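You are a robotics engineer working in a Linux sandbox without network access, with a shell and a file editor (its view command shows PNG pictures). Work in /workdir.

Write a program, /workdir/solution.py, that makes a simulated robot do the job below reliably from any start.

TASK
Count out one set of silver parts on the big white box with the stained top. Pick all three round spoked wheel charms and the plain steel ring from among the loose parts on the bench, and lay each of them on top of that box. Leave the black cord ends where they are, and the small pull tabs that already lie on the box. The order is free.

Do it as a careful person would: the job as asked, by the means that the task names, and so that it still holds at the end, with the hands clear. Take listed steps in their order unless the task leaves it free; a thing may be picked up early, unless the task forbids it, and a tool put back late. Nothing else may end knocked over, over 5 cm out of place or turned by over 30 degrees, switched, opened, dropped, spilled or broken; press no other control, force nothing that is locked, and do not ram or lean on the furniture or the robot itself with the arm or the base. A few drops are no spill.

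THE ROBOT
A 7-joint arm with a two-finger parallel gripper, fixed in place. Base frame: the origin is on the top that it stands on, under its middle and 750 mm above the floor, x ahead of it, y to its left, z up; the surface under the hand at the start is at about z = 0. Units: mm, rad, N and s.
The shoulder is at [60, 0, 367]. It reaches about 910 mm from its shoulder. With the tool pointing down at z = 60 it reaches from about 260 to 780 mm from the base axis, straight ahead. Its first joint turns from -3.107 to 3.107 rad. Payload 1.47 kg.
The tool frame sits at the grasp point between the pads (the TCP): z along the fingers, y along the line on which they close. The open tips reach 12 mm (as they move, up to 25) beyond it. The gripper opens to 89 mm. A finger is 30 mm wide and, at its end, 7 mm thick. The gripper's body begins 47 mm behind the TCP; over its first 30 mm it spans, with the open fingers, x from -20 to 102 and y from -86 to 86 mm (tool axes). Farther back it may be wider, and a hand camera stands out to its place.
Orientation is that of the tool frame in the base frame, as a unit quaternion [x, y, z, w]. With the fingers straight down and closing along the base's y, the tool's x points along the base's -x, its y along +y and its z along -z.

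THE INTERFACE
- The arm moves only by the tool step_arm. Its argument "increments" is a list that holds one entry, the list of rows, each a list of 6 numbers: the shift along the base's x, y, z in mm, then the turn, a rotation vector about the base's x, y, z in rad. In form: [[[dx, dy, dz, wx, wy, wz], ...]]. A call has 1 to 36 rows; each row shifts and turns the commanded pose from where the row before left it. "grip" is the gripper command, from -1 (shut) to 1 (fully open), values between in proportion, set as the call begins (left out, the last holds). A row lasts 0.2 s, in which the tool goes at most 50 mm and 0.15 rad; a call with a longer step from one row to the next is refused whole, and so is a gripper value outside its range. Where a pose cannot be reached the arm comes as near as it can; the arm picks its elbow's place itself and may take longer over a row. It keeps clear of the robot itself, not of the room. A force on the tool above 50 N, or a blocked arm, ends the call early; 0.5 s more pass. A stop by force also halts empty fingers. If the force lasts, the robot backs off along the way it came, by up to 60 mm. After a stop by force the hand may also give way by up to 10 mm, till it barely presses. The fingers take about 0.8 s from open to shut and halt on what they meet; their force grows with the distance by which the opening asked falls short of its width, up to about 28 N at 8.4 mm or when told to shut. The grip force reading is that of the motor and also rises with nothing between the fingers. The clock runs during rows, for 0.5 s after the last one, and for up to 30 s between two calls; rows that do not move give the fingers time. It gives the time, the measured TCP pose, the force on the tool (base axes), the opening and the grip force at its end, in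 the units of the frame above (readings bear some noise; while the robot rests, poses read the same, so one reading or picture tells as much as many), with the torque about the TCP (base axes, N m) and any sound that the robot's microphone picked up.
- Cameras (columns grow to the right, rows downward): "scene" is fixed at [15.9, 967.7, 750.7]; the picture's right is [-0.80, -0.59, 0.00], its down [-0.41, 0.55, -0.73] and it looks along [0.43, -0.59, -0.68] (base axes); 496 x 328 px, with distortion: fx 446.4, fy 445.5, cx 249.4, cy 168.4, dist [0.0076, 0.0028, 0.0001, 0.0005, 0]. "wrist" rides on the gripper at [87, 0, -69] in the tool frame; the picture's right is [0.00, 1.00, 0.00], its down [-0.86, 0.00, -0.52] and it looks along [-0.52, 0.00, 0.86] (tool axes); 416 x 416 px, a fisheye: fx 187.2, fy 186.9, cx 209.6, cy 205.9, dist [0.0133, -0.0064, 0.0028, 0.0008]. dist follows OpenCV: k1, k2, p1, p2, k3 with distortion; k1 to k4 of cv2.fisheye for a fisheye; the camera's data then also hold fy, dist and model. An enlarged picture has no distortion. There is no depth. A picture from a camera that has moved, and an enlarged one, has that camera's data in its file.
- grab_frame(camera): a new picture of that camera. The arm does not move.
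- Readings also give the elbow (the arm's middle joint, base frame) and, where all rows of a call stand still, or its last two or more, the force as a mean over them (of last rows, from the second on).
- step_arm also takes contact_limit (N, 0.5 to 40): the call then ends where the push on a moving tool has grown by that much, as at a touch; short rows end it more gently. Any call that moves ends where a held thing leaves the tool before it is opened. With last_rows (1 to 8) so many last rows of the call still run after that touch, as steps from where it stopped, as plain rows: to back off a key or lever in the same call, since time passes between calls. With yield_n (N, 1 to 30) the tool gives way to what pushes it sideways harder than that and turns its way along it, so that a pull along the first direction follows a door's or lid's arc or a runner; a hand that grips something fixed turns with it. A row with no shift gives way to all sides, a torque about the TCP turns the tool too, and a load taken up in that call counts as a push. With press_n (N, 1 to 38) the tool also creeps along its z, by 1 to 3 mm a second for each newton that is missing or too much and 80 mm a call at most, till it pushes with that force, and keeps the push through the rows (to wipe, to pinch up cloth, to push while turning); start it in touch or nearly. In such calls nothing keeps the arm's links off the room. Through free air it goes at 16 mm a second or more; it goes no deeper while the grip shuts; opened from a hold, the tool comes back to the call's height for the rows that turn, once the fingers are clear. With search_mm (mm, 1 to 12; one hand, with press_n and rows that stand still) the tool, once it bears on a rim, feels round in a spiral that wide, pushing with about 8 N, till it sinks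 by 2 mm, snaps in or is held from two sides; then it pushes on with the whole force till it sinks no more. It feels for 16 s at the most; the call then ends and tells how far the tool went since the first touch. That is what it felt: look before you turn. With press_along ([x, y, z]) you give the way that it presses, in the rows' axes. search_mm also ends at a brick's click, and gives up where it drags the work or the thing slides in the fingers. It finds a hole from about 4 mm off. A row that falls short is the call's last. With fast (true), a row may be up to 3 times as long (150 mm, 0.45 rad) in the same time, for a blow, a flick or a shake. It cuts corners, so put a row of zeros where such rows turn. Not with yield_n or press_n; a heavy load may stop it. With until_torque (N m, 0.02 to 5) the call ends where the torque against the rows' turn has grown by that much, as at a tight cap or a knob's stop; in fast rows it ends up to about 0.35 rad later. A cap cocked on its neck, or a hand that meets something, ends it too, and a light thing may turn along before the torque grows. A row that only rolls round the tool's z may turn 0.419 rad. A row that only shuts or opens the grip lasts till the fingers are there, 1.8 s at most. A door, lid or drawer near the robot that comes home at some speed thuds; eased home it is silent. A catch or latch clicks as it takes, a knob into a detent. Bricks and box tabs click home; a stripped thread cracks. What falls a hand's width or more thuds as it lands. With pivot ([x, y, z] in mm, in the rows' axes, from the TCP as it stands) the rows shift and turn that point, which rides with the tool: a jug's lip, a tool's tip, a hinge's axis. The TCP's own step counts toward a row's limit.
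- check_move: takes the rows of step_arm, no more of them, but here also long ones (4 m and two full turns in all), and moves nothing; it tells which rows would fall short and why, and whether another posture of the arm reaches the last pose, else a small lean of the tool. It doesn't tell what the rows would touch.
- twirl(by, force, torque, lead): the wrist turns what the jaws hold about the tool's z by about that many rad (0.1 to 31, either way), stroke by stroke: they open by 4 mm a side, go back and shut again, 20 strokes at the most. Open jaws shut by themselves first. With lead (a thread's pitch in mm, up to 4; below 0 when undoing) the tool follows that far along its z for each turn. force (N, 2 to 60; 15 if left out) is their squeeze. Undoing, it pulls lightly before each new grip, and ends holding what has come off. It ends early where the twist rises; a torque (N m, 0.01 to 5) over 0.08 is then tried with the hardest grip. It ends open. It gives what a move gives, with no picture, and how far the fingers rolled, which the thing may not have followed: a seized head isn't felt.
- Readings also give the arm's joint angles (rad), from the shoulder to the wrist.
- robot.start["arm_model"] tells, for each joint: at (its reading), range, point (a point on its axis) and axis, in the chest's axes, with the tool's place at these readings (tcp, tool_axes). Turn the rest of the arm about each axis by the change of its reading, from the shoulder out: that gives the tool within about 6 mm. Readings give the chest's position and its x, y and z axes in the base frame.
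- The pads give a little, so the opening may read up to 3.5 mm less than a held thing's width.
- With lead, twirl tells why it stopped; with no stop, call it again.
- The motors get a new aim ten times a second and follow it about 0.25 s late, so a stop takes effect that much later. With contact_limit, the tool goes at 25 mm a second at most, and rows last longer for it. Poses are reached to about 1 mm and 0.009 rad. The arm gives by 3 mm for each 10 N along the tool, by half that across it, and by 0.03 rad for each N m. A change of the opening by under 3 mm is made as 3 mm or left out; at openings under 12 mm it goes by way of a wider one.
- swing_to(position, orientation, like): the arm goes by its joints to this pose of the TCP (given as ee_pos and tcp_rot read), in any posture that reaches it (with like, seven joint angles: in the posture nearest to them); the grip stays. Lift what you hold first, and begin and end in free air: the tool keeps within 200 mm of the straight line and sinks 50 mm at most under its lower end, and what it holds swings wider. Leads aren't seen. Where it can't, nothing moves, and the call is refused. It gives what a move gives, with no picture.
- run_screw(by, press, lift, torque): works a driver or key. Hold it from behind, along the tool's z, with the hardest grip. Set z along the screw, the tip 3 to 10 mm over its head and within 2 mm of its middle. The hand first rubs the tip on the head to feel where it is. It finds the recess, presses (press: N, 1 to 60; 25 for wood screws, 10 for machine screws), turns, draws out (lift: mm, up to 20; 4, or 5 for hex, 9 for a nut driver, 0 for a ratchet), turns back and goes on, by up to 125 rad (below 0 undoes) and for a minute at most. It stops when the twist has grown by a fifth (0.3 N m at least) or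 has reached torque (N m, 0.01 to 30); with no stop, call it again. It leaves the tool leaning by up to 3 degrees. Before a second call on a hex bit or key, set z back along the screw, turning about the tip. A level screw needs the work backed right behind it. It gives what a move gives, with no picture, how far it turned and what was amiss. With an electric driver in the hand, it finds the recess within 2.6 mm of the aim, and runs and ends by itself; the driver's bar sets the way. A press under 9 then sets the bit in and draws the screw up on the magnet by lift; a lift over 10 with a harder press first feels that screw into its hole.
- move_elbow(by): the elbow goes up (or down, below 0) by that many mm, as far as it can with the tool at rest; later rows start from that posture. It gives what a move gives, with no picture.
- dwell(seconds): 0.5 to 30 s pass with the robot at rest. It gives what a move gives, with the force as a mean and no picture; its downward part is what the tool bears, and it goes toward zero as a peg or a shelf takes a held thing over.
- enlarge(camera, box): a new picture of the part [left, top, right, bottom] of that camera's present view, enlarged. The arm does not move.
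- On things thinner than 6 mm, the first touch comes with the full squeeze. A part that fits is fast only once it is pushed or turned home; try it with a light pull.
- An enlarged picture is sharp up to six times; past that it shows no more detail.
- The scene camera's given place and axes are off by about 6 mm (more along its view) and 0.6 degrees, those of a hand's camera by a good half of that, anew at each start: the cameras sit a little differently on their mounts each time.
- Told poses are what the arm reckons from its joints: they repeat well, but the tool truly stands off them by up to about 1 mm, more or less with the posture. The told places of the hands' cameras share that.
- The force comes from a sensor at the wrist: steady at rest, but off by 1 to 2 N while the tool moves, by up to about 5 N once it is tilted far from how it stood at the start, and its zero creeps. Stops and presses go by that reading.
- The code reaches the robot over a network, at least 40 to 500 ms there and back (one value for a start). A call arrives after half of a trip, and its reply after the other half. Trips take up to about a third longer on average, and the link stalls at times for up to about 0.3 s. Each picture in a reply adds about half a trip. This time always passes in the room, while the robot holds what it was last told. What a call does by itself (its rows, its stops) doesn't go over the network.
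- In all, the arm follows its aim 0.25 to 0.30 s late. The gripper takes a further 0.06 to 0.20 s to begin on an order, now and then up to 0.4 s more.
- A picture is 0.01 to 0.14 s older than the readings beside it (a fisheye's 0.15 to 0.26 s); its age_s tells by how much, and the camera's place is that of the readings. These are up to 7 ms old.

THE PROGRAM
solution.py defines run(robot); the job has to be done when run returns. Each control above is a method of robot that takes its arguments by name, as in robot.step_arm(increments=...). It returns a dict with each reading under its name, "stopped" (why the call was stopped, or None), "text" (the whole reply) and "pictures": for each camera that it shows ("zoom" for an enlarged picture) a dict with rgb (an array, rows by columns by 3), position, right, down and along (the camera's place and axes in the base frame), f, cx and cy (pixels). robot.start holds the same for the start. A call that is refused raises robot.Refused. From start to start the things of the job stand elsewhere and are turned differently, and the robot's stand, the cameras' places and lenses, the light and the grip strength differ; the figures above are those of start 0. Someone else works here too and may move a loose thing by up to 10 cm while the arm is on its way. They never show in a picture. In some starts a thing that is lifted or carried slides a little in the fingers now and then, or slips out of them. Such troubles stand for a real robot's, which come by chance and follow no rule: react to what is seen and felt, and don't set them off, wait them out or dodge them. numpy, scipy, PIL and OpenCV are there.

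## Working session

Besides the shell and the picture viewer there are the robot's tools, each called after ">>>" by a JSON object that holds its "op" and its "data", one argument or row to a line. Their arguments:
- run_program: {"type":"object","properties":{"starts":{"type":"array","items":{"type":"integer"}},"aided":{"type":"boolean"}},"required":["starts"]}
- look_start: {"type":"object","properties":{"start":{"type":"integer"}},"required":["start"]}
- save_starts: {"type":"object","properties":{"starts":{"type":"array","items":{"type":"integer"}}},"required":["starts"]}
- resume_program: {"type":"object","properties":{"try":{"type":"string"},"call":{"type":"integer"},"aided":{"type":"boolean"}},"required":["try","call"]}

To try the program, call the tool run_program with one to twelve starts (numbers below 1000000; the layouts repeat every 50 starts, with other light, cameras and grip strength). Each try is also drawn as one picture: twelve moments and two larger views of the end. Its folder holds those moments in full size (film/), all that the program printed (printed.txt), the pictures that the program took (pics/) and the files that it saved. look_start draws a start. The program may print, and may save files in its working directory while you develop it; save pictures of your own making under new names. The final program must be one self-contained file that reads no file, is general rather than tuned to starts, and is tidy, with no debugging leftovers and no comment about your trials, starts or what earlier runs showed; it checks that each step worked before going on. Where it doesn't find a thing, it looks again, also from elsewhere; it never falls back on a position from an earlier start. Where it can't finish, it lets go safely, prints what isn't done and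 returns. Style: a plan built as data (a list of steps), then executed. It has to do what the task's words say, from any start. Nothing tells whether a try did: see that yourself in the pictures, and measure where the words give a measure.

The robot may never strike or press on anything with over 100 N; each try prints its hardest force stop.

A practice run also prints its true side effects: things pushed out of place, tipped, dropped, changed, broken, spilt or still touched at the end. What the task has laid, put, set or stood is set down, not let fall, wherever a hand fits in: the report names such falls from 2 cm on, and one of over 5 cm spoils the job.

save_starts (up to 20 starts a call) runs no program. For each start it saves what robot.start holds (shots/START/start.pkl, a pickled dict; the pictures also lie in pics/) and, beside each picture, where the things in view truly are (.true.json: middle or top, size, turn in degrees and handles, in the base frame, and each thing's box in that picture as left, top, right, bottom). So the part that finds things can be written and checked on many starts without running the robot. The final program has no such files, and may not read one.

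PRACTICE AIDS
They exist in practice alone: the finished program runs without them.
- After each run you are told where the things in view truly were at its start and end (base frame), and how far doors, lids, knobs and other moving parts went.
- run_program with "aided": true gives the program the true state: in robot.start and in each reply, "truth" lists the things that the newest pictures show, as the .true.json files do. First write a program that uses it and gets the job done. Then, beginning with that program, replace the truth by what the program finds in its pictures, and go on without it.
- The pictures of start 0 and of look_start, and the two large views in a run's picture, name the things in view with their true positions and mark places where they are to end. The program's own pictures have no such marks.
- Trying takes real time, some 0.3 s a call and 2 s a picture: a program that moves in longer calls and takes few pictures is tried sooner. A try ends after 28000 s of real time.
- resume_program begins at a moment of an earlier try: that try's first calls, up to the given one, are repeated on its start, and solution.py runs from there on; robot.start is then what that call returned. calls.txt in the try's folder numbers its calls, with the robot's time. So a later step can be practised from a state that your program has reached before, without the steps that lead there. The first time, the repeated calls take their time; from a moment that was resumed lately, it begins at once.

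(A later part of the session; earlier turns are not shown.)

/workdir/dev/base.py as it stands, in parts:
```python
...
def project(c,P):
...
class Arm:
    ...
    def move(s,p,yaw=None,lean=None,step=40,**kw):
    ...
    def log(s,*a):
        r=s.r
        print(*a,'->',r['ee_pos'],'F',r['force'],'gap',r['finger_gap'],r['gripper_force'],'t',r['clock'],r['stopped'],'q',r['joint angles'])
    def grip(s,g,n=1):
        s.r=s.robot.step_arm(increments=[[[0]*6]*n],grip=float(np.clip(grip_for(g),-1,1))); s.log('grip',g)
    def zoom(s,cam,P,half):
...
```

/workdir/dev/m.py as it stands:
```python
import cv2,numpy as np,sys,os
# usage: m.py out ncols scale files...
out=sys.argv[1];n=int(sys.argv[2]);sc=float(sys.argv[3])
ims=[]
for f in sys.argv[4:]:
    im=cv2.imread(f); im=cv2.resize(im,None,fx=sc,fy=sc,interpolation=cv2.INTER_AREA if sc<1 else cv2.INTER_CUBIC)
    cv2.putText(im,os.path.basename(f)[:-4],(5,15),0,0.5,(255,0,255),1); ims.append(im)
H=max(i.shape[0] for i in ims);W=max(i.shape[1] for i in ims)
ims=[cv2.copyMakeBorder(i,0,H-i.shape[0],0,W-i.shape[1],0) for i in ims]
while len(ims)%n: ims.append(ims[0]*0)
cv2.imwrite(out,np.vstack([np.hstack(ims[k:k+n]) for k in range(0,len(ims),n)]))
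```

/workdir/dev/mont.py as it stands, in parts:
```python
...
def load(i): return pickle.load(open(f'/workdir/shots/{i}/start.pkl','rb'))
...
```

```bash
cd /workdir; grep -E "^(move|grip )" runs/004_start6/printed.txt | sed 's/stopped in row.*got/STOP/' | cut -c1-190; python3 dev/m.py dev/m1.png 4 0.9 $(ls runs/004_start6/pics/*zoom.png | head -16)
```

```text
move [300 480 200] -> [300.4, 480.1, 199.8] F [0.0, 0.3, 0.1] gap 88.7 0.0 t 2.7 None q [0.635, 0.426, 0.517, 1.93, -0.274, 0.855, -1.85]
grip 46 -> [300.6, 479.9, 199.8] F [-0.3, 0.2, 0.0] gap 45.9 0.1 t 4.2 None q [0.634, 0.426, 0.517, 1.93, -0.274, 0.855, -1.852]
move [300 480  80] -> [299.4, 479.9, 80.5] F [0.2, -0.1, 0.5] gap 45.9 0.0 t 5.5 None q [0.71, 0.67, 0.408, 1.944, -0.44, 0.616, -1.74]
move [300 480  80] -> [299.4, 479.9, 80.1] F [-0.3, 0.5, 0.2] gap 45.9 0.1 t 9.0 None q [1.023, 0.621, 0.087, 1.958, -0.103, 0.569, -0.386]
move [323. 367. 200.] -> [322.6, 366.3, 199.5] F [0.2, 0.1, 0.4] gap 45.9 0.1 t 12.5 None q [0.503, 0.143, 0.449, 2.285, -0.093, 0.733, -2.126]
grip 46 -> [322.5, 366.2, 199.4] F [-0.2, 0.1, 0.1] gap 45.9 0.2 t 13.4 None q [0.503, 0.143, 0.449, 2.285, -0.093, 0.731, -2.124]
move [323. 367.  40.] -> [323.3, 367.6, 40.0] F [0.2, 0.2, 0.2] gap 45.9 0.0 t 15.8 None q [0.667, 0.571, 0.236, 2.267, -0.38, 0.342, -1.915]
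move [323. 367.  15.] -> [323.2, 367.5, 23.9] F [0.0, -0.2, 1.1] gap 45.9 0.1 t 18.3 STOP q [0.698, 0.616, 0.201, 2.253, -0.414, 0.302, -1.883]
move [323.  367.   25.8] -> [323.2, 366.5, 24.9] F [0.3, -0.2, 0.5] gap 45.9 0.1 t 20.0 None q [0.681, 0.614, 0.213, 2.255, -0.405, 0.309, -1.897]
grip 0 -> [323.4, 366.9, 25.4] F [0.4, 0.5, 1.4] gap 32.5 26.1 t 21.8 None q [0.681, 0.614, 0.215, 2.255, -0.405, 0.307, -1.897]
move [323. 367.  50.] -> [322.7, 366.2, 50.1] F [0.2, 0.3, 0.4] gap 32.5 26.3 t 23.1 None q [0.656, 0.539, 0.25, 2.281, -0.386, 0.358, -1.908]
move [323. 367. 200.] -> [323.1, 367.2, 199.6] F [0.4, 0.0, 0.1] gap 32.5 25.8 t 25.0 None q [0.478, 0.15, 0.475, 2.278, -0.101, 0.738, -2.119]
move [420 560 200] -> [420.2, 560.0, 199.5] F [0.2, 0.3, 0.4] gap 32.5 25.6 t 29.5 None q [1.257, 0.567, -0.25, 1.918, 0.176, 0.12, 0.045]
move [587.1 624.7 179.5] -> [586.9, 624.6, 179.9] F [0.1, -0.2, 0.1] gap 32.5 26.3 t 32.0 None q [0.937, 1.117, -0.12, 0.963, 0.168, 0.513, -0.079]
move [587.1 624.7 131.5] -> [587.2, 625.1, 133.0] F [0.1, 0.2, 0.3] gap 32.5 25.1 t 33.2 None q [0.927, 1.206, -0.103, 0.942, 0.171, 0.436, -0.084]
move [587.1 624.7 106.5] -> [587.3, 624.7, 119.4] F [0.5, 0.3, 0.7] gap 32.5 25.6 t 35.2 STOP q [0.927, 1.243, -0.106, 0.911, 0.166, 0.44, -0.079]
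grip 42 -> [587.3, 624.6, 119.4] F [0.4, -0.2, 0.4] gap 42.5 0.0 t 37.3 None q [0.927, 1.243, -0.106, 0.909, 0.166, 0.44, -0.079]
move [587.1 624.7 179.5] -> [587.3, 623.7, 178.9] F [0.2, -0.1, 0.3] gap 42.5 0.2 t 38.6 None q [0.929, 1.112, -0.106, 0.981, 0.159, 0.496, -0.079]
move [420 560 200] -> [419.7, 560.9, 200.3] F [-0.4, -0.1, 0.2] gap 42.5 0.0 t 40.5 None q [1.232, 0.564, -0.227, 1.918, 0.119, 0.122, 0.089]
move [420 560 200] -> [420.5, 559.9, 199.7] F [0.4, 0.2, 0.2] gap 42.5 0.0 t 42.3 None q [1.107, 0.815, -0.166, 1.229, 0.129, 1.105, 0.059]
move [412. 247. 200.] -> [410.9, 246.2, 200.1] F [0.0, 0.6, 0.4] gap 42.5 0.1 t 46.7 None q [0.569, 0.063, 0.045, 2.368, -0.017, 0.71, -2.515]
grip 46 -> [410.7, 246.5, 200.2] F [0.0, 0.3, 0.3] gap 46.5 0.0 t 48.2 None q [0.571, 0.063, 0.045, 2.368, -0.017, 0.71, -2.513]
move [412. 247.  40.] -> [413.5, 247.5, 39.9] F [0.9, 0.5, 0.3] gap 46.5 0.1 t 49.9 None q [0.599, 0.515, 0.009, 2.358, 0.0, 0.272, -2.534]
move [412. 247.  15.] -> [411.7, 246.1, 23.6] F [-0.1, -0.4, 1.7] gap 46.5 0.0 t 52.3 STOP q [0.604, 0.562, 0.005, 2.354, -0.012, 0.222, -2.522]
move [412.  247.   25.5] -> [411.8, 247.6, 25.9] F [0.2, 0.0, 0.3] gap 46.5 0.0 t 53.2 None q [0.607, 0.559, 0.003, 2.344, -0.012, 0.246, -2.519]
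grip 0 -> [411.9, 247.5, 25.9] F [0.2, 0.1, 0.7] gap 33.5 25.8 t 54.5 None q [0.607, 0.559, 0.003, 2.344, -0.012, 0.248, -2.519]
move [412. 247.  50.] -> [411.8, 246.1, 49.5] F [-0.3, 0.0, 0.2] gap 33.5 26.2 t 55.8 None q [0.597, 0.48, 0.01, 2.377, -0.017, 0.281, -2.519]
move [412. 247. 200.] -> [412.2, 247.9, 199.8] F [0.3, -0.1, 0.3] gap 33.5 26.1 t 57.6 None q [0.56, 0.068, 0.054, 2.363, -0.009, 0.709, -2.522]
move [420 560 200] -> [419.2, 559.3, 199.9] F [0.1, -0.1, 0.4] gap 33.5 25.5 t 62.3 None q [1.325, 0.597, -0.339, 1.799, 0.257, 0.367, 0.028]
move [586.7 585.  181. ] -> [586.9, 584.7, 181.0] F [-0.3, 0.0, 0.0] gap 33.5 26.0 t 64.1 None q [0.962, 1.056, -0.223, 1.016, 0.276, 0.677, -0.122]
move [586.7 585.  133. ] -> [586.8, 584.4, 132.8] F [0.1, 0.0, 0.2] gap 33.5 25.9 t 65.5 None q [0.955, 1.133, -0.206, 1.018, 0.276, 0.592, -0.134]
move [586.7 585.  108. ] -> [587.1, 586.1, 118.3] F [0.3, -0.1, 0.8] gap 33.5 25.7 t 67.7 STOP q [0.946, 1.171, -0.195, 0.983, 0.278, 0.592, -0.133]
grip 42 -> [587.1, 586.1, 118.3] F [0.2, -0.2, 0.6] gap 42.5 0.0 t 69.0 None q [0.946, 1.171, -0.195, 0.983, 0.276, 0.592, -0.133]
move [586.7 585.  181. ] -> [586.9, 584.6, 181.8] F [0.2, -0.4, 0.8] gap 42.5 0.0 t 70.5 None q [0.951, 1.049, -0.204, 1.023, 0.262, 0.672, -0.117]
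move [420 560 200] -> [420.7, 560.4, 200.0] F [0.3, -0.3, 0.6] gap 42.5 0.0 t 73.0 None q [1.281, 0.595, -0.295, 1.785, 0.176, 0.38, 0.084]
move [420 560 200] -> [418.9, 559.9, 199.4] F [0.3, 0.0, 0.5] gap 42.5 0.0 t 75.2 None q [1.168, 0.826, -0.262, 1.225, 0.216, 1.117, 0.052]
move [420. 511. 200.] -> [419.6, 510.7, 199.6] F [-0.1, 0.2, 0.7] gap 42.5 0.1 t 79.5 None q [0.822, 0.654, 0.173, 1.503, -0.119, 0.99, -2.121]
grip 46 -> [420.9, 511.3, 199.4] F [0.0, 0.1, 0.4] gap 46.5 0.1 t 81.0 None q [0.824, 0.661, 0.171, 1.491, -0.12, 0.998, -2.117]
move [420. 511.  40.] -> [419.7, 511.4, 40.8] F [0.4, 0.1, 0.4] gap 46.5 0.0 t 83.3 None q [0.86, 0.946, 0.122, 1.492, -0.157, 0.714, -2.091]
move [420. 511.  15.] -> [420.2, 511.4, 23.7] F [0.5, 0.4, 1.0] gap 46.5 0.1 t 85.8 STOP q [0.853, 0.988, 0.127, 1.47, -0.161, 0.698, -2.094]
move [420.  511.   25.6] -> [420.1, 510.2, 25.6] F [0.1, 0.3, 0.7] gap 46.5 0.0 t 86.7 None q [0.857, 0.977, 0.122, 1.484, -0.164, 0.689, -2.087]
grip 0 -> [420.1, 510.4, 25.6] F [-0.2, -0.1, 2.7] gap 33.5 25.9 t 88.8 None q [0.859, 0.979, 0.122, 1.482, -0.166, 0.691, -2.086]
move [420. 511.  50.] -> [419.9, 510.8, 48.7] F [0.1, -0.1, 0.4] gap 33.5 26.2 t 90.0 None q [0.845, 0.929, 0.138, 1.496, -0.161, 0.73, -2.093]
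move [420. 511. 200.] -> [419.9, 510.7, 200.9] F [0.2, -0.3, 0.1] gap 33.5 25.4 t 92.1 None q [0.81, 0.658, 0.195, 1.494, -0.145, 1.002, -2.1]
move [420 560 200] -> [419.7, 559.8, 200.3] F [-0.3, -0.3, 0.6] gap 33.5 25.6 t 96.6 None q [1.274, 0.639, -0.309, 1.648, 0.197, 0.607, 0.101]
move [586.6 545.4 182.1] -> [586.7, 546.3, 182.7] F [-0.1, -0.2, 0.3] gap 33.5 25.8 t 99.1 None q [0.923, 1.028, -0.222, 0.997, 0.239, 0.864, -0.098]
move [586.6 545.4 134.1] -> [586.4, 545.6, 134.6] F [-0.1, -0.1, 0.5] gap 33.5 25.5 t 101.2 None q [0.915, 1.094, -0.202, 1.012, 0.243, 0.78, -0.113]
move [586.6 545.4 109.1] -> [587.0, 545.2, 117.7] F [0.1, 0.3, 1.4] gap 33.5 26.1 t 103.5 STOP q [0.935, 1.121, -0.237, 1.026, 0.297, 0.737, -0.14]
grip 42 -> [586.9, 545.1, 117.5] F [-0.2, 0.2, 0.7] gap 42.5 0.1 t 104.8 None q [0.935, 1.121, -0.237, 1.026, 0.297, 0.737, -0.14]
move [586.6 545.4 182.1] -> [586.0, 545.4, 183.1] F [0.0, -0.1, 0.8] gap 42.5 0.0 t 106.3 None q [0.939, 1.025, -0.251, 1.007, 0.271, 0.864, -0.112]
move [420 560 200] -> [419.6, 559.7, 198.9] F [0.0, -0.4, 0.8] gap 42.5 0.0 t 108.1 None q [1.288, 0.644, -0.326, 1.649, 0.22, 0.607, 0.077]
move [420 560 200] -> [420.5, 560.2, 200.9] F [0.4, -0.2, 0.5] gap 42.5 0.1 t 109.4 None q [1.18, 0.836, -0.284, 1.208, 0.23, 1.133, 0.093]
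move [302. 608. 200.] -> [301.3, 609.2, 198.0] F [0.5, 0.1, 0.5] gap 42.5 0.1 t 113.7 None q [1.07, 0.777, 0.183, 1.3, -0.152, 1.077, -1.868]
grip 35 -> [301.3, 609.0, 198.7] F [0.4, 0.2, 0.6] gap 35.3 0.0 t 115.0 None q [1.07, 0.777, 0.183, 1.3, -0.15, 1.079, -1.868]
move [302. 608.  40.] -> [302.2, 606.8, 39.5] F [0.3, 0.0, 0.2] gap 35.3 0.2 t 116.7 None q [1.087, 1.044, 0.147, 1.307, -0.169, 0.803, -1.862]
move [302. 608.  15.] -> [302.3, 608.6, 24.8] F [0.1, -0.2, 1.3] gap 35.3 0.1 t 119.0 STOP q [1.093, 1.08, 0.141, 1.286, -0.182, 0.785, -1.861]
move [302.  608.   25.9] -> [302.4, 607.7, 25.8] F [0.1, 0.2, 0.6] gap 35.3 0.0 t 120.0 None q [1.089, 1.082, 0.145, 1.276, -0.175, 0.803, -1.859]
grip 0 -> [302.4, 607.8, 25.8] F [0.4, 0.1, 0.7] gap 22.9 25.8 t 121.2 None q [1.089, 1.082, 0.145, 1.276, -0.175, 0.803, -1.859]
move [302. 608.  50.] -> [301.5, 607.8, 49.9] F [0.0, -0.1, 0.4] gap 0.0 19.5 t 122.5 stopped in row 3: the held thing left the tool; the commanded pose is now the measured one q [1.087, 1.0
move [302. 608. 200.] -> [302.1, 607.8, 199.7] F [0.0, -0.4, 0.6] gap 0.0 19.2 t 125.2 None q [1.051, 0.773, 0.208, 1.307, -0.162, 1.077, -1.864]
move [420 560 200] -> [419.6, 561.3, 200.1] F [0.2, -0.2, 0.3] gap 0.0 19.2 t 130.6 None q [1.426, 0.607, -0.424, 1.871, 0.335, 0.215, 0.028]
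move [623.9 571.8 179.9] -> [624.4, 571.3, 178.6] F [0.1, -0.4, 0.5] gap 0.0 18.7 t 132.6 None q [0.929, 1.073, -0.234, 1.049, 0.337, 0.527, -0.171]
move [623.9 571.8 131.9] -> [623.7, 573.0, 132.9] F [0.2, -0.3, 1.1] gap 0.0 20.1 t 133.9 None q [0.918, 1.162, -0.211, 1.019, 0.339, 0.461, -0.175]
move [623.9 571.8 106.9] -> [623.9, 572.4, 118.4] F [0.3, -0.1, 1.6] gap 0.0 19.7 t 136.0 STOP q [0.916, 1.192, -0.209, 1.005, 0.337, 0.445, -0.162]
grip 31 -> [624.1, 572.1, 118.9] F [0.7, -0.6, 2.2] gap 30.7 0.0 t 137.5 None q [0.916, 1.19, -0.209, 1.007, 0.337, 0.445, -0.162]
move [623.9 571.8 179.9] -> [623.4, 571.5, 178.9] F [0.4, -0.1, 1.1] gap 30.7 0.0 t 138.8 None q [0.922, 1.066, -0.218, 1.056, 0.316, 0.522, -0.162]
move [420 560 200] -> [421.1, 559.9, 200.5] F [0.3, -0.3, 0.5] gap 30.7 0.1 t 141.6 None q [1.401, 0.6, -0.403, 1.873, 0.283, 0.216, 0.068]
move [420 560 200] -> [419.6, 560.5, 199.4] F [0.2, 0.0, 0.5] gap 30.7 0.1 t 144.1 None q [1.213, 0.833, -0.332, 1.23, 0.271, 1.115, 0.073]
```

View /workdir/dev/m1.png

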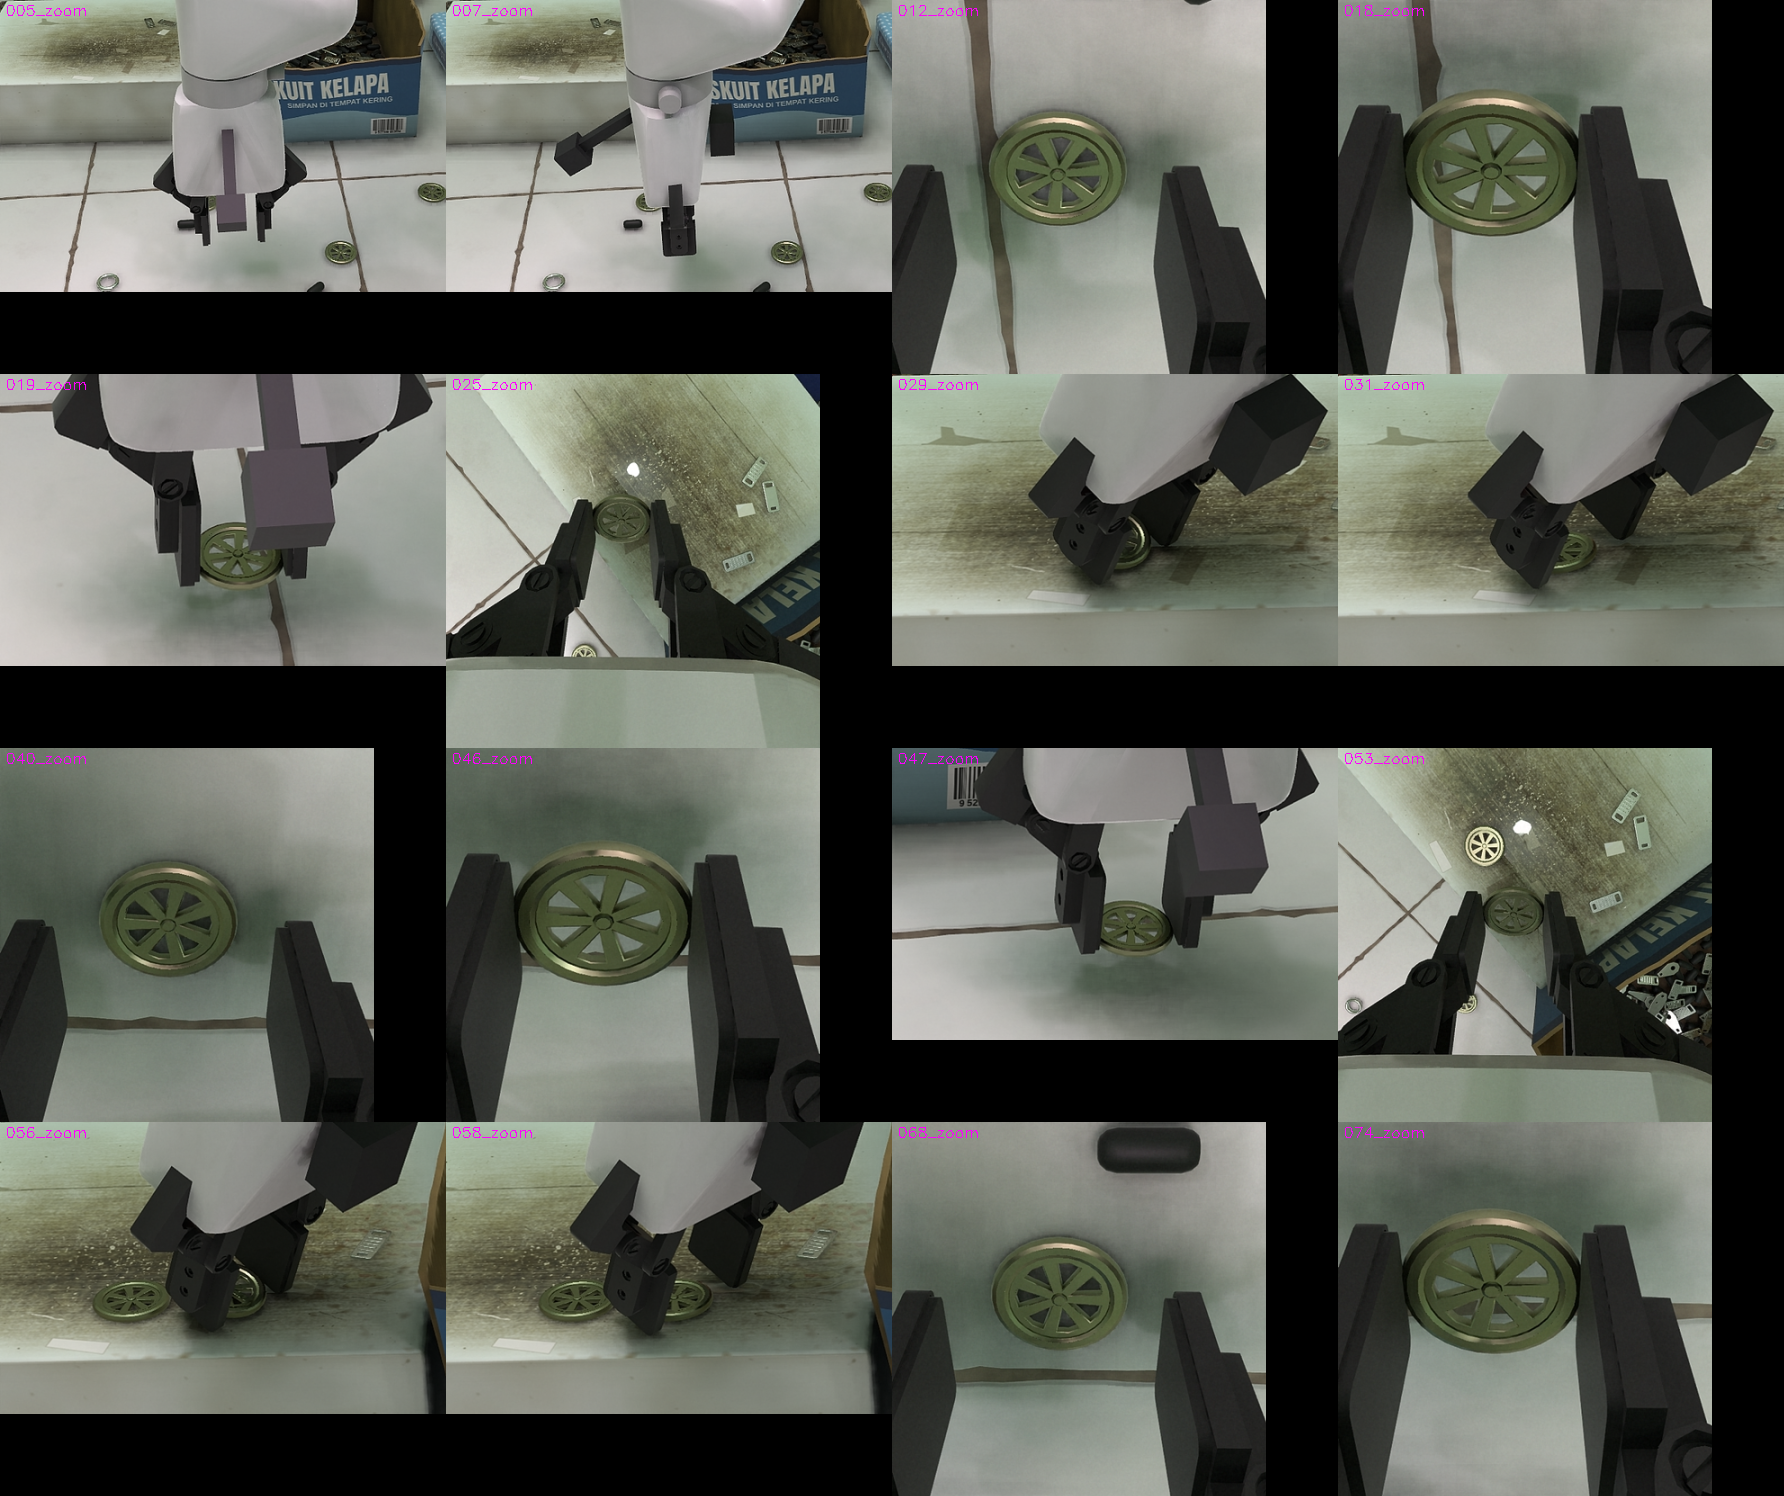

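```bash
cd /workdir; python3 dev/m.py dev/m1.png 3 1 $(ls runs/004_start6/pics/*zoom.png | tail -6 | head -2) runs/004_start6/pics/007_zoom.png; cat runs/004_start6/pics/007_zoom.json; ls runs/004_start6/pics/*zoom.png | tail -7
```

```text
{"position": [-311.0, 477.1, 599.8], "right": [-0.0994, -0.995, 0.0], "down": [-0.5087, 0.0508, -0.8595], "along": [0.8552, -0.0854, -0.5112], "f": 903.7, "cx": 325.6, "cy": 71.7, "age_s": 0.116}runs/004_start6/pics/087_zoom.png
runs/004_start6/pics/095_zoom.png
runs/004_start6/pics/101_zoom.png
runs/004_start6/pics/102_zoom.png
runs/004_start6/pics/107_zoom.png
runs/004_start6/pics/110_zoom.png
runs/004_start6/pics/113_zoom.png
```

View /workdir/dev/m1.png

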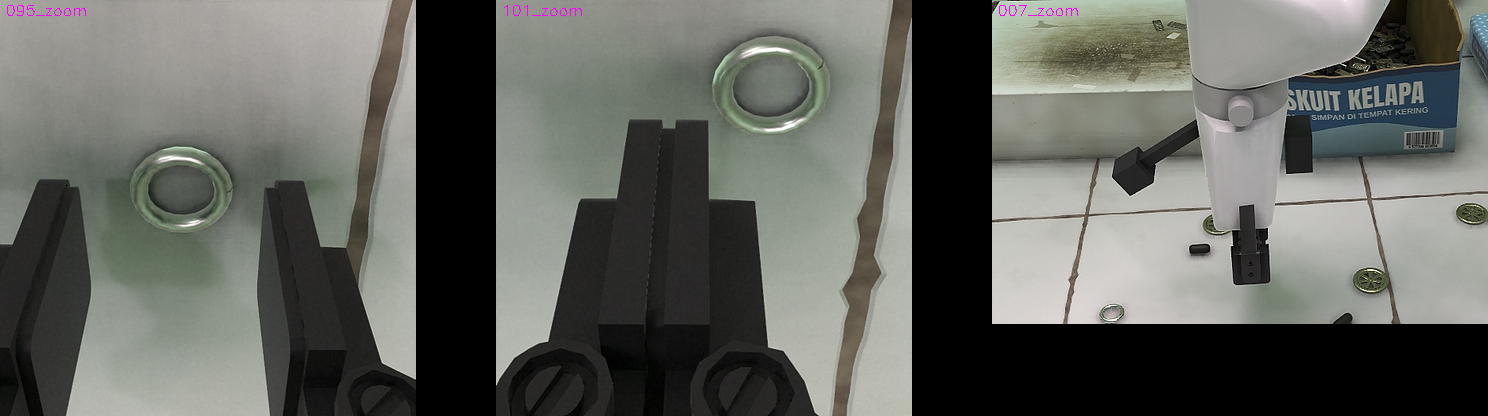

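```bash
cd /workdir; cat > dev/meas.py <<'E'
import json,numpy as np,cv2
def cam(f):
    c=json.load(open(f)); return {k:(np.array(v) if isinstance(v,list) else v) for k,v in c.items()}
from base import project
ims=[]
for name,yaw in (('007',1),('005',0)):
    c=cam(f'/workdir/runs/004_start6/pics/{name}_zoom.json'); im=cv2.imread(f'/workdir/runs/004_start6/pics/{name}_zoom.png')
    ys=np.arange(130,-130,-0.4); zs=np.arange(230,-50,-0.4)
    Y,Z=np.meshgrid(ys,zs)
    P=np.stack([np.full_like(Y,299.4),Y+479.9,Z+80.1],-1)
    uv=project(c,P).astype(np.float32)
    o=cv2.remap(im,uv[...,0],uv[...,1],cv2.INTER_CUBIC)
    for y in range(-120,121,20):
        x=int((130-y)/0.4); cv2.line(o,(x,0),(x,699),(0,255,255),1); cv2.putText(o,str(y),(x,690),0,0.4,(0,0,255),1)
    for z in range(-40,221,20):
        x=int((230-z)/0.4); cv2.line(o,(0,x),(649,x),(0,255,255),1); cv2.putText(o,str(z),(0,x),0,0.4,(0,0,255),1)
    ims.append(o)
cv2.imwrite('/workdir/dev/m1.png',np.hstack(ims))
E
cd dev; python3 meas.py; cd ..
cat dev/base.py > solution.py; cat >> solution.py <<'E'
def run(robot):
    a=Arm(robot)
    T=robot.start['truth']
    t=[t for t in T if t['name']=='steel ring'][0]
    D=23
    x,y,_=t['centre']
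    a.move([x,y,200],yaw=np.pi)
    for mode in ['press4','press4','plain','plain','press8','press2','press4','plain']:
        a.grip(D+14)
        a.move([x,y,40])
        r=a.zoom('wrist',[x,y,0],90)
        t=[t for t in r['truth'] if t['name']=='steel ring'][0]; x,y,_=t['centre']; print(mode,t)
        a.move([x,y,34])
        a.move([x,y,15],step=3,contact_limit=3)
        if mode.startswith('press'):
            f=float(mode[5:])
            a.r=robot.step_arm(increments=[[[0]*6]*3],press_n=f); a.log('press')
            a.r=robot.step_arm(increments=[[[0]*6]*5],press_n=f,grip=-1); a.log('shut')
        else:
            a.move(a.pos+[0,0,-1.5])
            a.grip(0)
        a.move([x,y,45],step=5)
        r=a.zoom('wrist',a.pos-[0,0,24],40)
        print([t for t in r['truth'] if t['name']=='steel ring'])
        if a.r['finger_gap']>5:
            a.move([x+30,y-60,45],yaw=2.5); a.move([x,y,45],yaw=np.pi)
            a.move([x,y,15],step=3,contact_limit=3)
E
```

```text
(no output)
```

View /workdir/dev/m1.png

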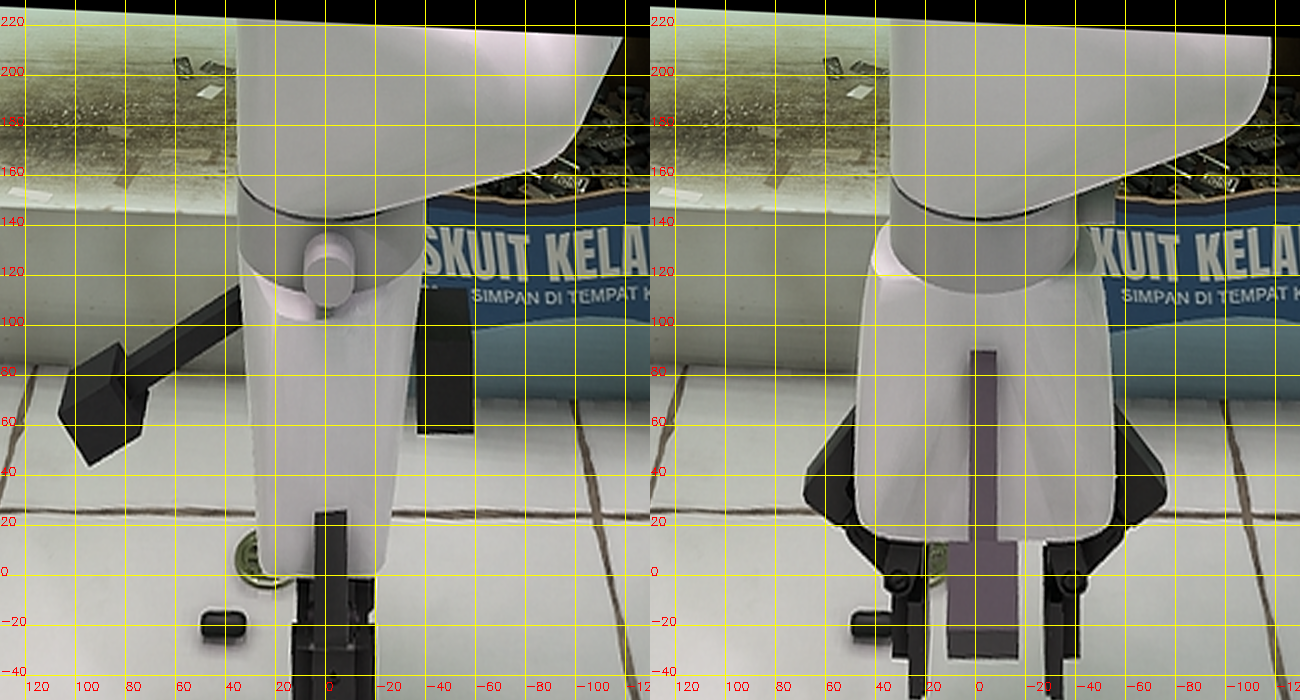

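>>> {"op": "run_program", "data": {
  "starts": [6,4],
  "aided": true
}}

```text
start 6: the program ran to its end; ended at 129 s after 97 calls; force stops 0; side effects: steel ring is still touched; picture: runs/005_start6/film.png
truly, at the start (base frame, mm): wheel charm middle [420.0, 511.0, 2.0], turned 11.0 degrees; white counting box top top [671.0, 651.0, 90.0], turned -93.0 degrees; wheel charm middle [412.0, 247.0, 2.0], turned -168.0 degrees; wheel charm middle [323.0, 367.0, 2.0], turned -32.0 degrees; steel ring middle [302.0, 608.0, 2.0], turned 96.0 degrees; zip pull tab middle [585.0, 266.0, 14.0], turned 9.0 degrees; zip pull tab middle [582.0, 317.0, 15.0], turned -137.0 degrees; zip pull tab middle [609.0, 276.0, 16.0], turned -115.0 degrees; long zip puller middle [560.0, 341.0, 17.0], turned 2.0 degrees; zip pull tab middle [593.0, 331.0, 16.0], turned 10.0 degrees; zip pull tab middle [574.0, 365.0, 16.0], turned -25.0 degrees; small glue bottle middle [590.0, 113.0, 9.0], turned -109.0 degrees; long zip puller middle [604.0, 348.0, 18.0], turned 25.0 degrees; zip pull tab middle [628.0, 334.0, 15.0], turned -33.0 degrees; long zip puller middle [608.0, 363.0, 14.0], turned -62.0 degrees; open parts carton middle [677.0, 367.0, 72.0], turned -90.0 degrees
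truly, at the end (base frame, mm): wheel charm middle [420.0, 511.0, 2.0], turned 11.0 degrees; wheel charm middle [412.0, 247.0, 2.0], turned -168.0 degrees; wheel charm middle [323.0, 367.0, 2.0], turned -32.0 degrees; steel ring middle [301.0, 602.0, 2.0], turned 99.0 degrees; cord end middle [380.0, 530.0, 5.0], turned -90.0 degrees; cord end middle [270.0, 400.0, 5.0], turned -50.0 degrees; flat zip bag middle [560.0, 847.0, 0.0], its own corners [[584.0, 858.0, 0.0], [558.0, 873.0, 0.0], [537.0, 837.0, 0.0], [563.0, 822.0, 0.0]], 100% lying open; white counting box middle [671.0, 651.0, 45.0], turned -93.0 degrees; roll of small bags middle [522.0, 937.0, 11.0], turned 4.0 degrees; flat zip bag middle [595.0, 882.0, 0.0], its own corners [[574.0, 853.0, 1.0], [614.0, 851.0, 0.0], [617.0, 911.0, 0.0], [577.0, 913.0, 0.0]], 100% lying open; flat zip bag middle [565.0, 913.0, 3.0], its own corners [[595.0, 910.0, 8.0], [579.0, 937.0, 4.0], [535.0, 916.0, 2.0], [553.0, 886.0, 0.0]], 100% lying open; roll of small bags middle [526.0, 946.0, 23.0], turned 4.0 degrees; flat zip bag middle [588.0, 896.0, 0.0], its own corners [[552.0, 894.0, 0.0], [577.0, 862.0, 0.0], [624.0, 899.0, 0.0], [600.0, 930.0, 0.0]], 100% lying open; roll of small bags middle [520.0, 954.0, 11.0], turned 4.0 degrees; roll of small bags middle [525.0, 963.0, 23.0], turned 4.0 degrees; roll of small bags middle [522.0, 972.0, 11.0], turned 4.0 degrees
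 gap 22.9 25.6 t 110.5 None q [0.819, 0.92, 0.349, 1.588, -0.433, 0.714, -1.126]
move [300. 603.  45.] -> [300.2, 603.0, 45.2] F [-0.2, -0.1, 0.0] gap 22.9 25.7 t 112.2 None q [0.867, 1.08, 0.466, 1.321, -0.552, 0.869, -1.658]
move [300. 603.  15.] -> [300.5, 602.9, 26.0] F [0.5, 0.2, 1.0] gap 22.9 26.0 t 114.6 stopped in row 9: the force on the tool changed by as much as was asked; the commanded pose now lies on the row's line, as far along as the tool got q [0.871, 1.126, 0.459, 1.299, -0.557, 0.848, -1.672]
grip 37 -> [300.4, 602.9, 25.9] F [0.2, -0.1, 0.7] gap 36.9 0.0 t 115.8 None q [0.871, 1.126, 0.459, 1.297, -0.557, 0.848, -1.672]
move [300. 603.  40.] -> [300.0, 602.8, 40.2] F [0.4, -0.3, 0.1] gap 36.9 0.1 t 116.7 None q [0.866, 1.087, 0.464, 1.33, -0.559, 0.848, -1.662]
plain {'name': 'steel ring', 'centre': [301.0, 602.0, 2.0], 'size': [25.0, 25.0, 6.0], 'yaw': 98.0, 'tilt': 0, 'foot_top_z': [-1.0, 5.0]}
move [301. 602.  34.] -> [300.9, 602.0, 33.7] F [0.4, 0.1, 0.9] gap 36.9 0.1 t 117.8 None q [0.871, 1.103, 0.457, 1.312, -0.557, 0.853, -1.658]
move [301. 602.  15.] -> [301.1, 602.6, 25.4] F [0.4, 0.5, 1.3] gap 36.9 0.2 t 119.6 stopped in row 5: the force on the tool changed by as much as was asked; the commanded pose now lies on the row's line, as far along as the tool got q [0.871, 1.126, 0.457, 1.299, -0.557, 0.846, -1.665]
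move [301.1 602.6  23.9] -> [301.0, 602.6, 25.4] F [0.1, 0.1, 2.7] gap 36.9 0.1 t 120.5 None q [0.871, 1.119, 0.454, 1.314, -0.567, 0.829, -1.662]
grip 0 -> [301.4, 602.1, 26.3] F [-0.4, -2.0, 6.3] gap 22.9 25.9 t 121.8 None q [0.869, 1.115, 0.456, 1.318, -0.565, 0.827, -1.663]
move [301. 602.  45.] -> [300.5, 601.6, 43.1] F [0.3, -0.1, 0.5] gap 22.9 25.8 t 123.2 None q [0.864, 1.082, 0.468, 1.328, -0.555, 0.86, -1.667]
[{'name': 'steel ring', 'centre': [300.0, 601.0, 19.0], 'size': [25.0, 25.0, 6.0], 'yaw': 99.0, 'tilt': 1, 'foot_top_z': [16.0, 22.0]}]
move [331. 542.  45.] -> [331.7, 541.7, 44.8] F [0.0, -0.3, 0.8] gap 22.9 26.3 t 125.1 None q [0.801, 0.923, 0.361, 1.588, -0.438, 0.712, -1.133]
move [301. 602.  45.] -> [300.3, 603.4, 44.1] F [0.6, -0.6, 0.4] gap 22.9 25.8 t 126.8 None q [0.86, 1.089, 0.476, 1.314, -0.555, 0.874, -1.66]
move [301. 602.  15.] -> [301.2, 602.8, 26.1] F [0.2, 0.2, 1.4] gap 22.9 25.5 t 129.1 stopped in row 8: the force on the tool changed by as much as was asked; the commanded pose now lies on the row's line, as far along as the tool got q [0.871, 1.124, 0.461, 1.302, -0.572, 0.846, -1.658]

start 4: the program ran to its end; ended at 155 s after 97 calls; force stops 0; side effects: none; picture: runs/005_start4/film.png
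truly, at the start (base frame, mm): wheel charm middle [447.0, 404.0, 2.0], turned -164.0 degrees; white counting box top top [671.0, 651.0, 90.0], turned -93.0 degrees; wheel charm middle [346.0, 455.0, 2.0], turned 33.0 degrees; wheel charm middle [421.0, 269.0, 2.0], turned -126.0 degrees; steel ring middle [332.0, 357.0, 2.0], turned 35.0 degrees; cord end middle [380.0, 530.0, 5.0], turned -90.0 degrees
truly, at the end (base frame, mm): wheel charm middle [447.0, 404.0, 2.0], turned -164.0 degrees; white counting box top top [671.0, 651.0, 90.0], turned -93.0 degrees; wheel charm middle [346.0, 455.0, 2.0], turned 33.0 degrees; wheel charm middle [421.0, 269.0, 2.0], turned -126.0 degrees; steel ring middle [336.0, 289.0, 2.0], turned 18.0 degrees; cord end middle [270.0, 400.0, 5.0], turned -50.0 degrees; cord end middle [380.0, 530.0, 5.0], turned -90.0 degrees; zip pull tab middle [556.0, 382.0, 11.0], turned -162.0 degrees; long zip puller middle [560.0, 341.0, 17.0], turned 2.0 degrees; zip pull tab middle [574.0, 365.0, 16.0], turned -25.0 degrees; teardrop zip puller middle [581.0, 374.0, 14.0], turned -148.0 degrees; zip pull tab middle [585.0, 266.0, 14.0], turned 9.0 degrees; zip pull tab middle [593.0, 331.0, 16.0], turned 10.0 degrees; long zip puller middle [604.0, 348.0, 18.0], turned 25.0 degrees; teardrop zip puller middle [611.0, 314.0, 12.0], turned 80.0 degrees; long zip puller middle [608.0, 363.0, 14.0], turned -62.0 degrees
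 322.  45.] -> [330.0, 321.5, 44.3] F [-0.1, -0.2, -0.2] gap 22.1 27.9 t 134.5 None q [0.787, 0.48, 0.066, 2.405, -0.14, 0.255, -2.162]
move [330. 322.  15.] -> [330.0, 322.2, 25.3] F [0.0, -0.3, 0.4] gap 22.1 27.7 t 137.2 stopped in row 9: the force on the tool changed by as much as was asked; the commanded pose now lies on the row's line, as far along as the tool got q [0.78, 0.546, 0.066, 2.384, -0.147, 0.215, -2.161]
grip 37 -> [329.9, 322.2, 25.3] F [-0.1, -0.2, 0.1] gap 37.2 0.0 t 138.7 None q [0.78, 0.546, 0.066, 2.384, -0.147, 0.215, -2.161]
move [330. 322.  40.] -> [328.9, 321.6, 39.4] F [-0.1, 0.0, -0.1] gap 37.2 0.0 t 139.8 None q [0.768, 0.497, 0.08, 2.402, -0.143, 0.246, -2.162]
plain {'name': 'steel ring', 'centre': [329.0, 322.0, 2.0], 'size': [25.0, 25.0, 6.0], 'yaw': 36.0, 'tilt': 0, 'foot_top_z': [-1.0, 5.0]}
move [329. 322.  34.] -> [329.8, 322.2, 34.2] F [-0.4, -0.3, 0.0] gap 37.2 0.0 t 141.5 None q [0.792, 0.517, 0.061, 2.388, -0.159, 0.244, -2.145]
move [329. 322.  15.] -> [329.6, 322.7, 24.3] F [0.0, -0.1, 0.1] gap 37.2 0.1 t 143.6 stopped in row 6: the force on the tool changed by as much as was asked; the commanded pose now lies on the row's line, as far along as the tool got q [0.778, 0.55, 0.07, 2.382, -0.157, 0.213, -2.15]
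move [329.6 322.7  22.8] -> [329.5, 322.9, 24.2] F [-0.6, -0.2, 2.6] gap 37.2 0.3 t 144.7 None q [0.78, 0.55, 0.068, 2.382, -0.159, 0.215, -2.149]
grip 0 -> [330.0, 322.7, 24.9] F [-0.5, -0.8, 5.9] gap 22.1 28.3 t 146.2 None q [0.78, 0.546, 0.066, 2.382, -0.161, 0.216, -2.147]
move [329. 322.  45.] -> [328.0, 321.7, 42.7] F [-0.1, 0.0, -0.1] gap 22.1 28.2 t 148.1 None q [0.763, 0.485, 0.087, 2.405, -0.155, 0.257, -2.152]
[{'name': 'steel ring', 'centre': [327.0, 322.0, 20.0], 'size': [25.0, 25.0, 6.0], 'yaw': 36.0, 'tilt': 0, 'foot_top_z': [17.0, 22.0]}]
move [359. 262.  45.] -> [359.1, 262.6, 44.9] F [-0.1, -0.3, -0.1] gap 22.1 27.6 t 150.6 None q [0.735, 0.442, -0.01, 2.485, 0.021, 0.215, -1.796]
move [329. 322.  45.] -> [332.3, 315.9, 45.1] F [-0.4, -0.2, 0.1] gap 0.0 21.1 t 152.3 stopped in row 5: the held thing left the tool; the commanded pose is now the measured one q [0.768, 0.475, 0.072, 2.416, -0.141, 0.253, -2.105]
move [329. 322.  15.] -> [330.0, 320.7, 24.4] F [-0.6, 0.1, 0.6] gap 0.0 20.7 t 155.2 stopped in row 10: the force on the tool changed by as much as was asked; the commanded pose now lies on the row's line, as far along as the tool got q [0.771, 0.548, 0.07, 2.388, -0.182, 0.209, -2.129]
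```

```bash
cd /workdir; for s in 6 4; do echo == $s; grep -E "^(press|plain|shut|grip 0|\[|.*left the)" runs/005_start$s/printed.txt | sed "s/stopped in row.*got/STOP/; s/ q \[.*//; s/'name': 'steel ring', //; s/'size': \[25.0, 25.0, 6.0\], //" | cut -c1-170; done
```

```text
== 6
press4 {'centre': [302.0, 608.0, 2.0], 'yaw': 96.0, 'tilt': 0, 'foot_top_z': [-1.0, 5.0]}
press -> [301.6, 608.7, 24.8] F [-0.4, -0.9, 3.6] gap 37.2 0.1 t 10.3 None
shut -> [301.6, 608.5, 25.8] F [0.0, -0.5, 3.0] gap 22.9 25.8 t 12.6 None
[{'centre': [302.0, 607.0, 20.0], 'yaw': 96.0, 'tilt': 1, 'foot_top_z': [17.0, 23.0]}]
press4 {'centre': [302.0, 607.0, 2.0], 'yaw': 96.0, 'tilt': 0, 'foot_top_z': [-1.0, 5.0]}
press -> [301.2, 607.7, 25.0] F [0.2, 0.0, 3.5] gap 36.9 0.1 t 26.6 None
shut -> [301.8, 607.7, 25.7] F [-0.1, 0.3, 4.0] gap 22.9 25.7 t 29.1 None
[{'centre': [301.0, 605.0, 19.0], 'yaw': 96.0, 'tilt': 1, 'foot_top_z': [16.0, 22.0]}]
plain {'centre': [302.0, 607.0, 2.0], 'yaw': 96.0, 'tilt': 0, 'foot_top_z': [-1.0, 5.0]}
grip 0 -> [301.6, 608.1, 25.7] F [-0.3, 0.9, 4.1] gap 22.9 26.1 t 43.9 None
[{'centre': [303.0, 604.0, 19.0], 'yaw': 96.0, 'tilt': 0, 'foot_top_z': [16.0, 22.0]}]
plain {'centre': [302.0, 606.0, 2.0], 'yaw': 96.0, 'tilt': 0, 'foot_top_z': [-1.0, 5.0]}
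grip 0 -> [302.3, 607.5, 25.6] F [0.1, 0.8, 4.4] gap 22.9 25.4 t 58.8 None
[{'centre': [302.0, 604.0, 19.0], 'yaw': 96.0, 'tilt': 1, 'foot_top_z': [16.0, 22.0]}]
press8 {'centre': [302.0, 605.0, 2.0], 'yaw': 96.0, 'tilt': 0, 'foot_top_z': [-1.0, 5.0]}
press -> [302.5, 605.7, 24.8] F [-1.3, -4.1, 9.1] gap 37.5 2.6 t 72.7 None
shut -> [302.9, 606.7, 25.9] F [0.1, -2.6, 9.7] gap 22.9 26.0 t 75.0 None
[{'centre': [300.0, 602.0, 16.0], 'yaw': 97.0, 'tilt': 0, 'foot_top_z': [13.0, 19.0]}]
press2 {'centre': [301.0, 604.0, 2.0], 'yaw': 97.0, 'tilt': 0, 'foot_top_z': [-1.0, 5.0]}
press -> [301.7, 604.2, 25.0] F [0.1, -1.0, 2.9] gap 36.3 0.0 t 89.0 None
shut -> [301.2, 603.5, 25.9] F [-0.1, -0.3, 1.3] gap 22.9 26.3 t 91.0 None
[{'centre': [300.0, 604.0, 21.0], 'yaw': 98.0, 'tilt': 0, 'foot_top_z': [18.0, 24.0]}]
press4 {'centre': [300.0, 603.0, 2.0], 'yaw': 97.0, 'tilt': 0, 'foot_top_z': [-1.0, 5.0]}
press -> [300.0, 604.1, 25.1] F [-0.2, -1.4, 4.4] gap 36.9 0.5 t 105.0 None
shut -> [300.2, 604.1, 26.0] F [0.0, 0.8, 3.7] gap 22.9 25.5 t 107.1 None
[{'centre': [300.0, 601.0, 19.0], 'yaw': 98.0, 'tilt': 0, 'foot_top_z': [16.0, 21.0]}]
plain {'centre': [301.0, 602.0, 2.0], 'yaw': 98.0, 'tilt': 0, 'foot_top_z': [-1.0, 5.0]}
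grip 0 -> [301.4, 602.1, 26.3] F [-0.4, -2.0, 6.3] gap 22.9 25.9 t 121.8 None
[{'centre': [300.0, 601.0, 19.0], 'yaw': 99.0, 'tilt': 1, 'foot_top_z': [16.0, 22.0]}]
== 4
press4 {'centre': [332.0, 357.0, 2.0], 'yaw': 35.0, 'tilt': 0, 'foot_top_z': [-1.0, 5.0]}
press -> [332.1, 356.9, 24.4] F [-1.2, -1.5, 5.2] gap 36.4 0.8 t 11.1 None
shut -> [333.0, 357.2, 25.2] F [-0.4, -1.2, 3.6] gap 22.1 28.5 t 13.6 None
[{'centre': [331.0, 357.0, 20.0], 'yaw': 35.0, 'tilt': 0, 'foot_top_z': [18.0, 23.0]}]
press4 {'centre': [331.0, 358.0, 2.0], 'yaw': 35.0, 'tilt': 0, 'foot_top_z': [-1.0, 5.0]}
press -> [331.0, 358.4, 24.3] F [-1.3, -1.6, 4.9] gap 37.2 0.6 t 30.9 None
shut -> [331.7, 359.0, 25.0] F [0.1, 1.3, 2.6] gap 22.1 27.9 t 33.6 None
[{'centre': [330.0, 358.0, 21.0], 'yaw': 36.0, 'tilt': 0, 'foot_top_z': [18.0, 24.0]}]
plain {'centre': [330.0, 358.0, 2.0], 'yaw': 36.0, 'tilt': 0, 'foot_top_z': [-1.0, 5.0]}
grip 0 -> [331.4, 358.4, 25.0] F [-0.6, -1.4, 7.0] gap 22.1 27.6 t 51.8 None
[{'centre': [328.0, 358.0, 20.0], 'yaw': 37.0, 'tilt': 0, 'foot_top_z': [17.0, 23.0]}]
plain {'centre': [328.0, 358.0, 2.0], 'yaw': 37.0, 'tilt': 0, 'foot_top_z': [-1.0, 5.0]}
grip 0 -> [328.1, 358.4, 25.3] F [-1.3, -1.4, 6.4] gap 22.1 27.8 t 69.9 None
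[{'centre': [328.0, 358.0, 19.0], 'yaw': 36.0, 'tilt': 1, 'foot_top_z': [16.0, 22.0]}]
press8 {'centre': [329.0, 358.0, 2.0], 'yaw': 36.0, 'tilt': 0, 'foot_top_z': [-1.0, 5.0]}
press -> [329.5, 358.3, 24.1] F [-1.9, -2.5, 9.5] gap 37.9 2.3 t 86.7 None
shut -> [330.5, 358.1, 25.1] F [-0.1, -2.9, 7.8] gap 22.1 28.2 t 89.3 None
[{'centre': [326.0, 358.0, 20.0], 'yaw': 36.0, 'tilt': 0, 'foot_top_z': [17.0, 23.0]}]
press2 {'centre': [327.0, 359.0, 2.0], 'yaw': 36.0, 'tilt': 0, 'foot_top_z': [-1.0, 5.0]}
press -> [327.4, 359.9, 24.3] F [-0.7, -0.5, 2.5] gap 36.8 0.7 t 106.3 None
shut -> [327.9, 359.0, 25.2] F [-0.1, -0.4, 0.6] gap 22.1 27.5 t 108.7 None
[{'centre': [326.0, 360.0, 22.0], 'yaw': 36.0, 'tilt': 1, 'foot_top_z': [19.0, 25.0]}]
move [327. 359.  45.] -> [326.3, 359.8, 45.4] F [-0.4, -0.1, 0.1] gap 0.0 22.7 t 114.9 stopped in row 5: the held thing left the tool; the commanded pose is now the measu
press4 {'centre': [330.0, 322.0, 2.0], 'yaw': 36.0, 'tilt': 0, 'foot_top_z': [-1.0, 5.0]}
press -> [331.2, 322.5, 24.2] F [-1.2, -1.6, 5.2] gap 37.2 0.1 t 125.8 None
shut -> [331.5, 322.3, 25.3] F [-0.5, -0.7, 3.6] gap 22.1 27.6 t 128.3 None
[{'centre': [328.0, 322.0, 21.0], 'yaw': 36.0, 'tilt': 0, 'foot_top_z': [18.0, 24.0]}]
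plain {'centre': [329.0, 322.0, 2.0], 'yaw': 36.0, 'tilt': 0, 'foot_top_z': [-1.0, 5.0]}
grip 0 -> [330.0, 322.7, 24.9] F [-0.5, -0.8, 5.9] gap 22.1 28.3 t 146.2 None
[{'centre': [327.0, 322.0, 20.0], 'yaw': 36.0, 'tilt': 0, 'foot_top_z': [17.0, 22.0]}]
move [329. 322.  45.] -> [332.3, 315.9, 45.1] F [-0.4, -0.2, 0.1] gap 0.0 21.1 t 152.3 stopped in row 5: the held thing left the tool; the commanded pose is now the measu
```

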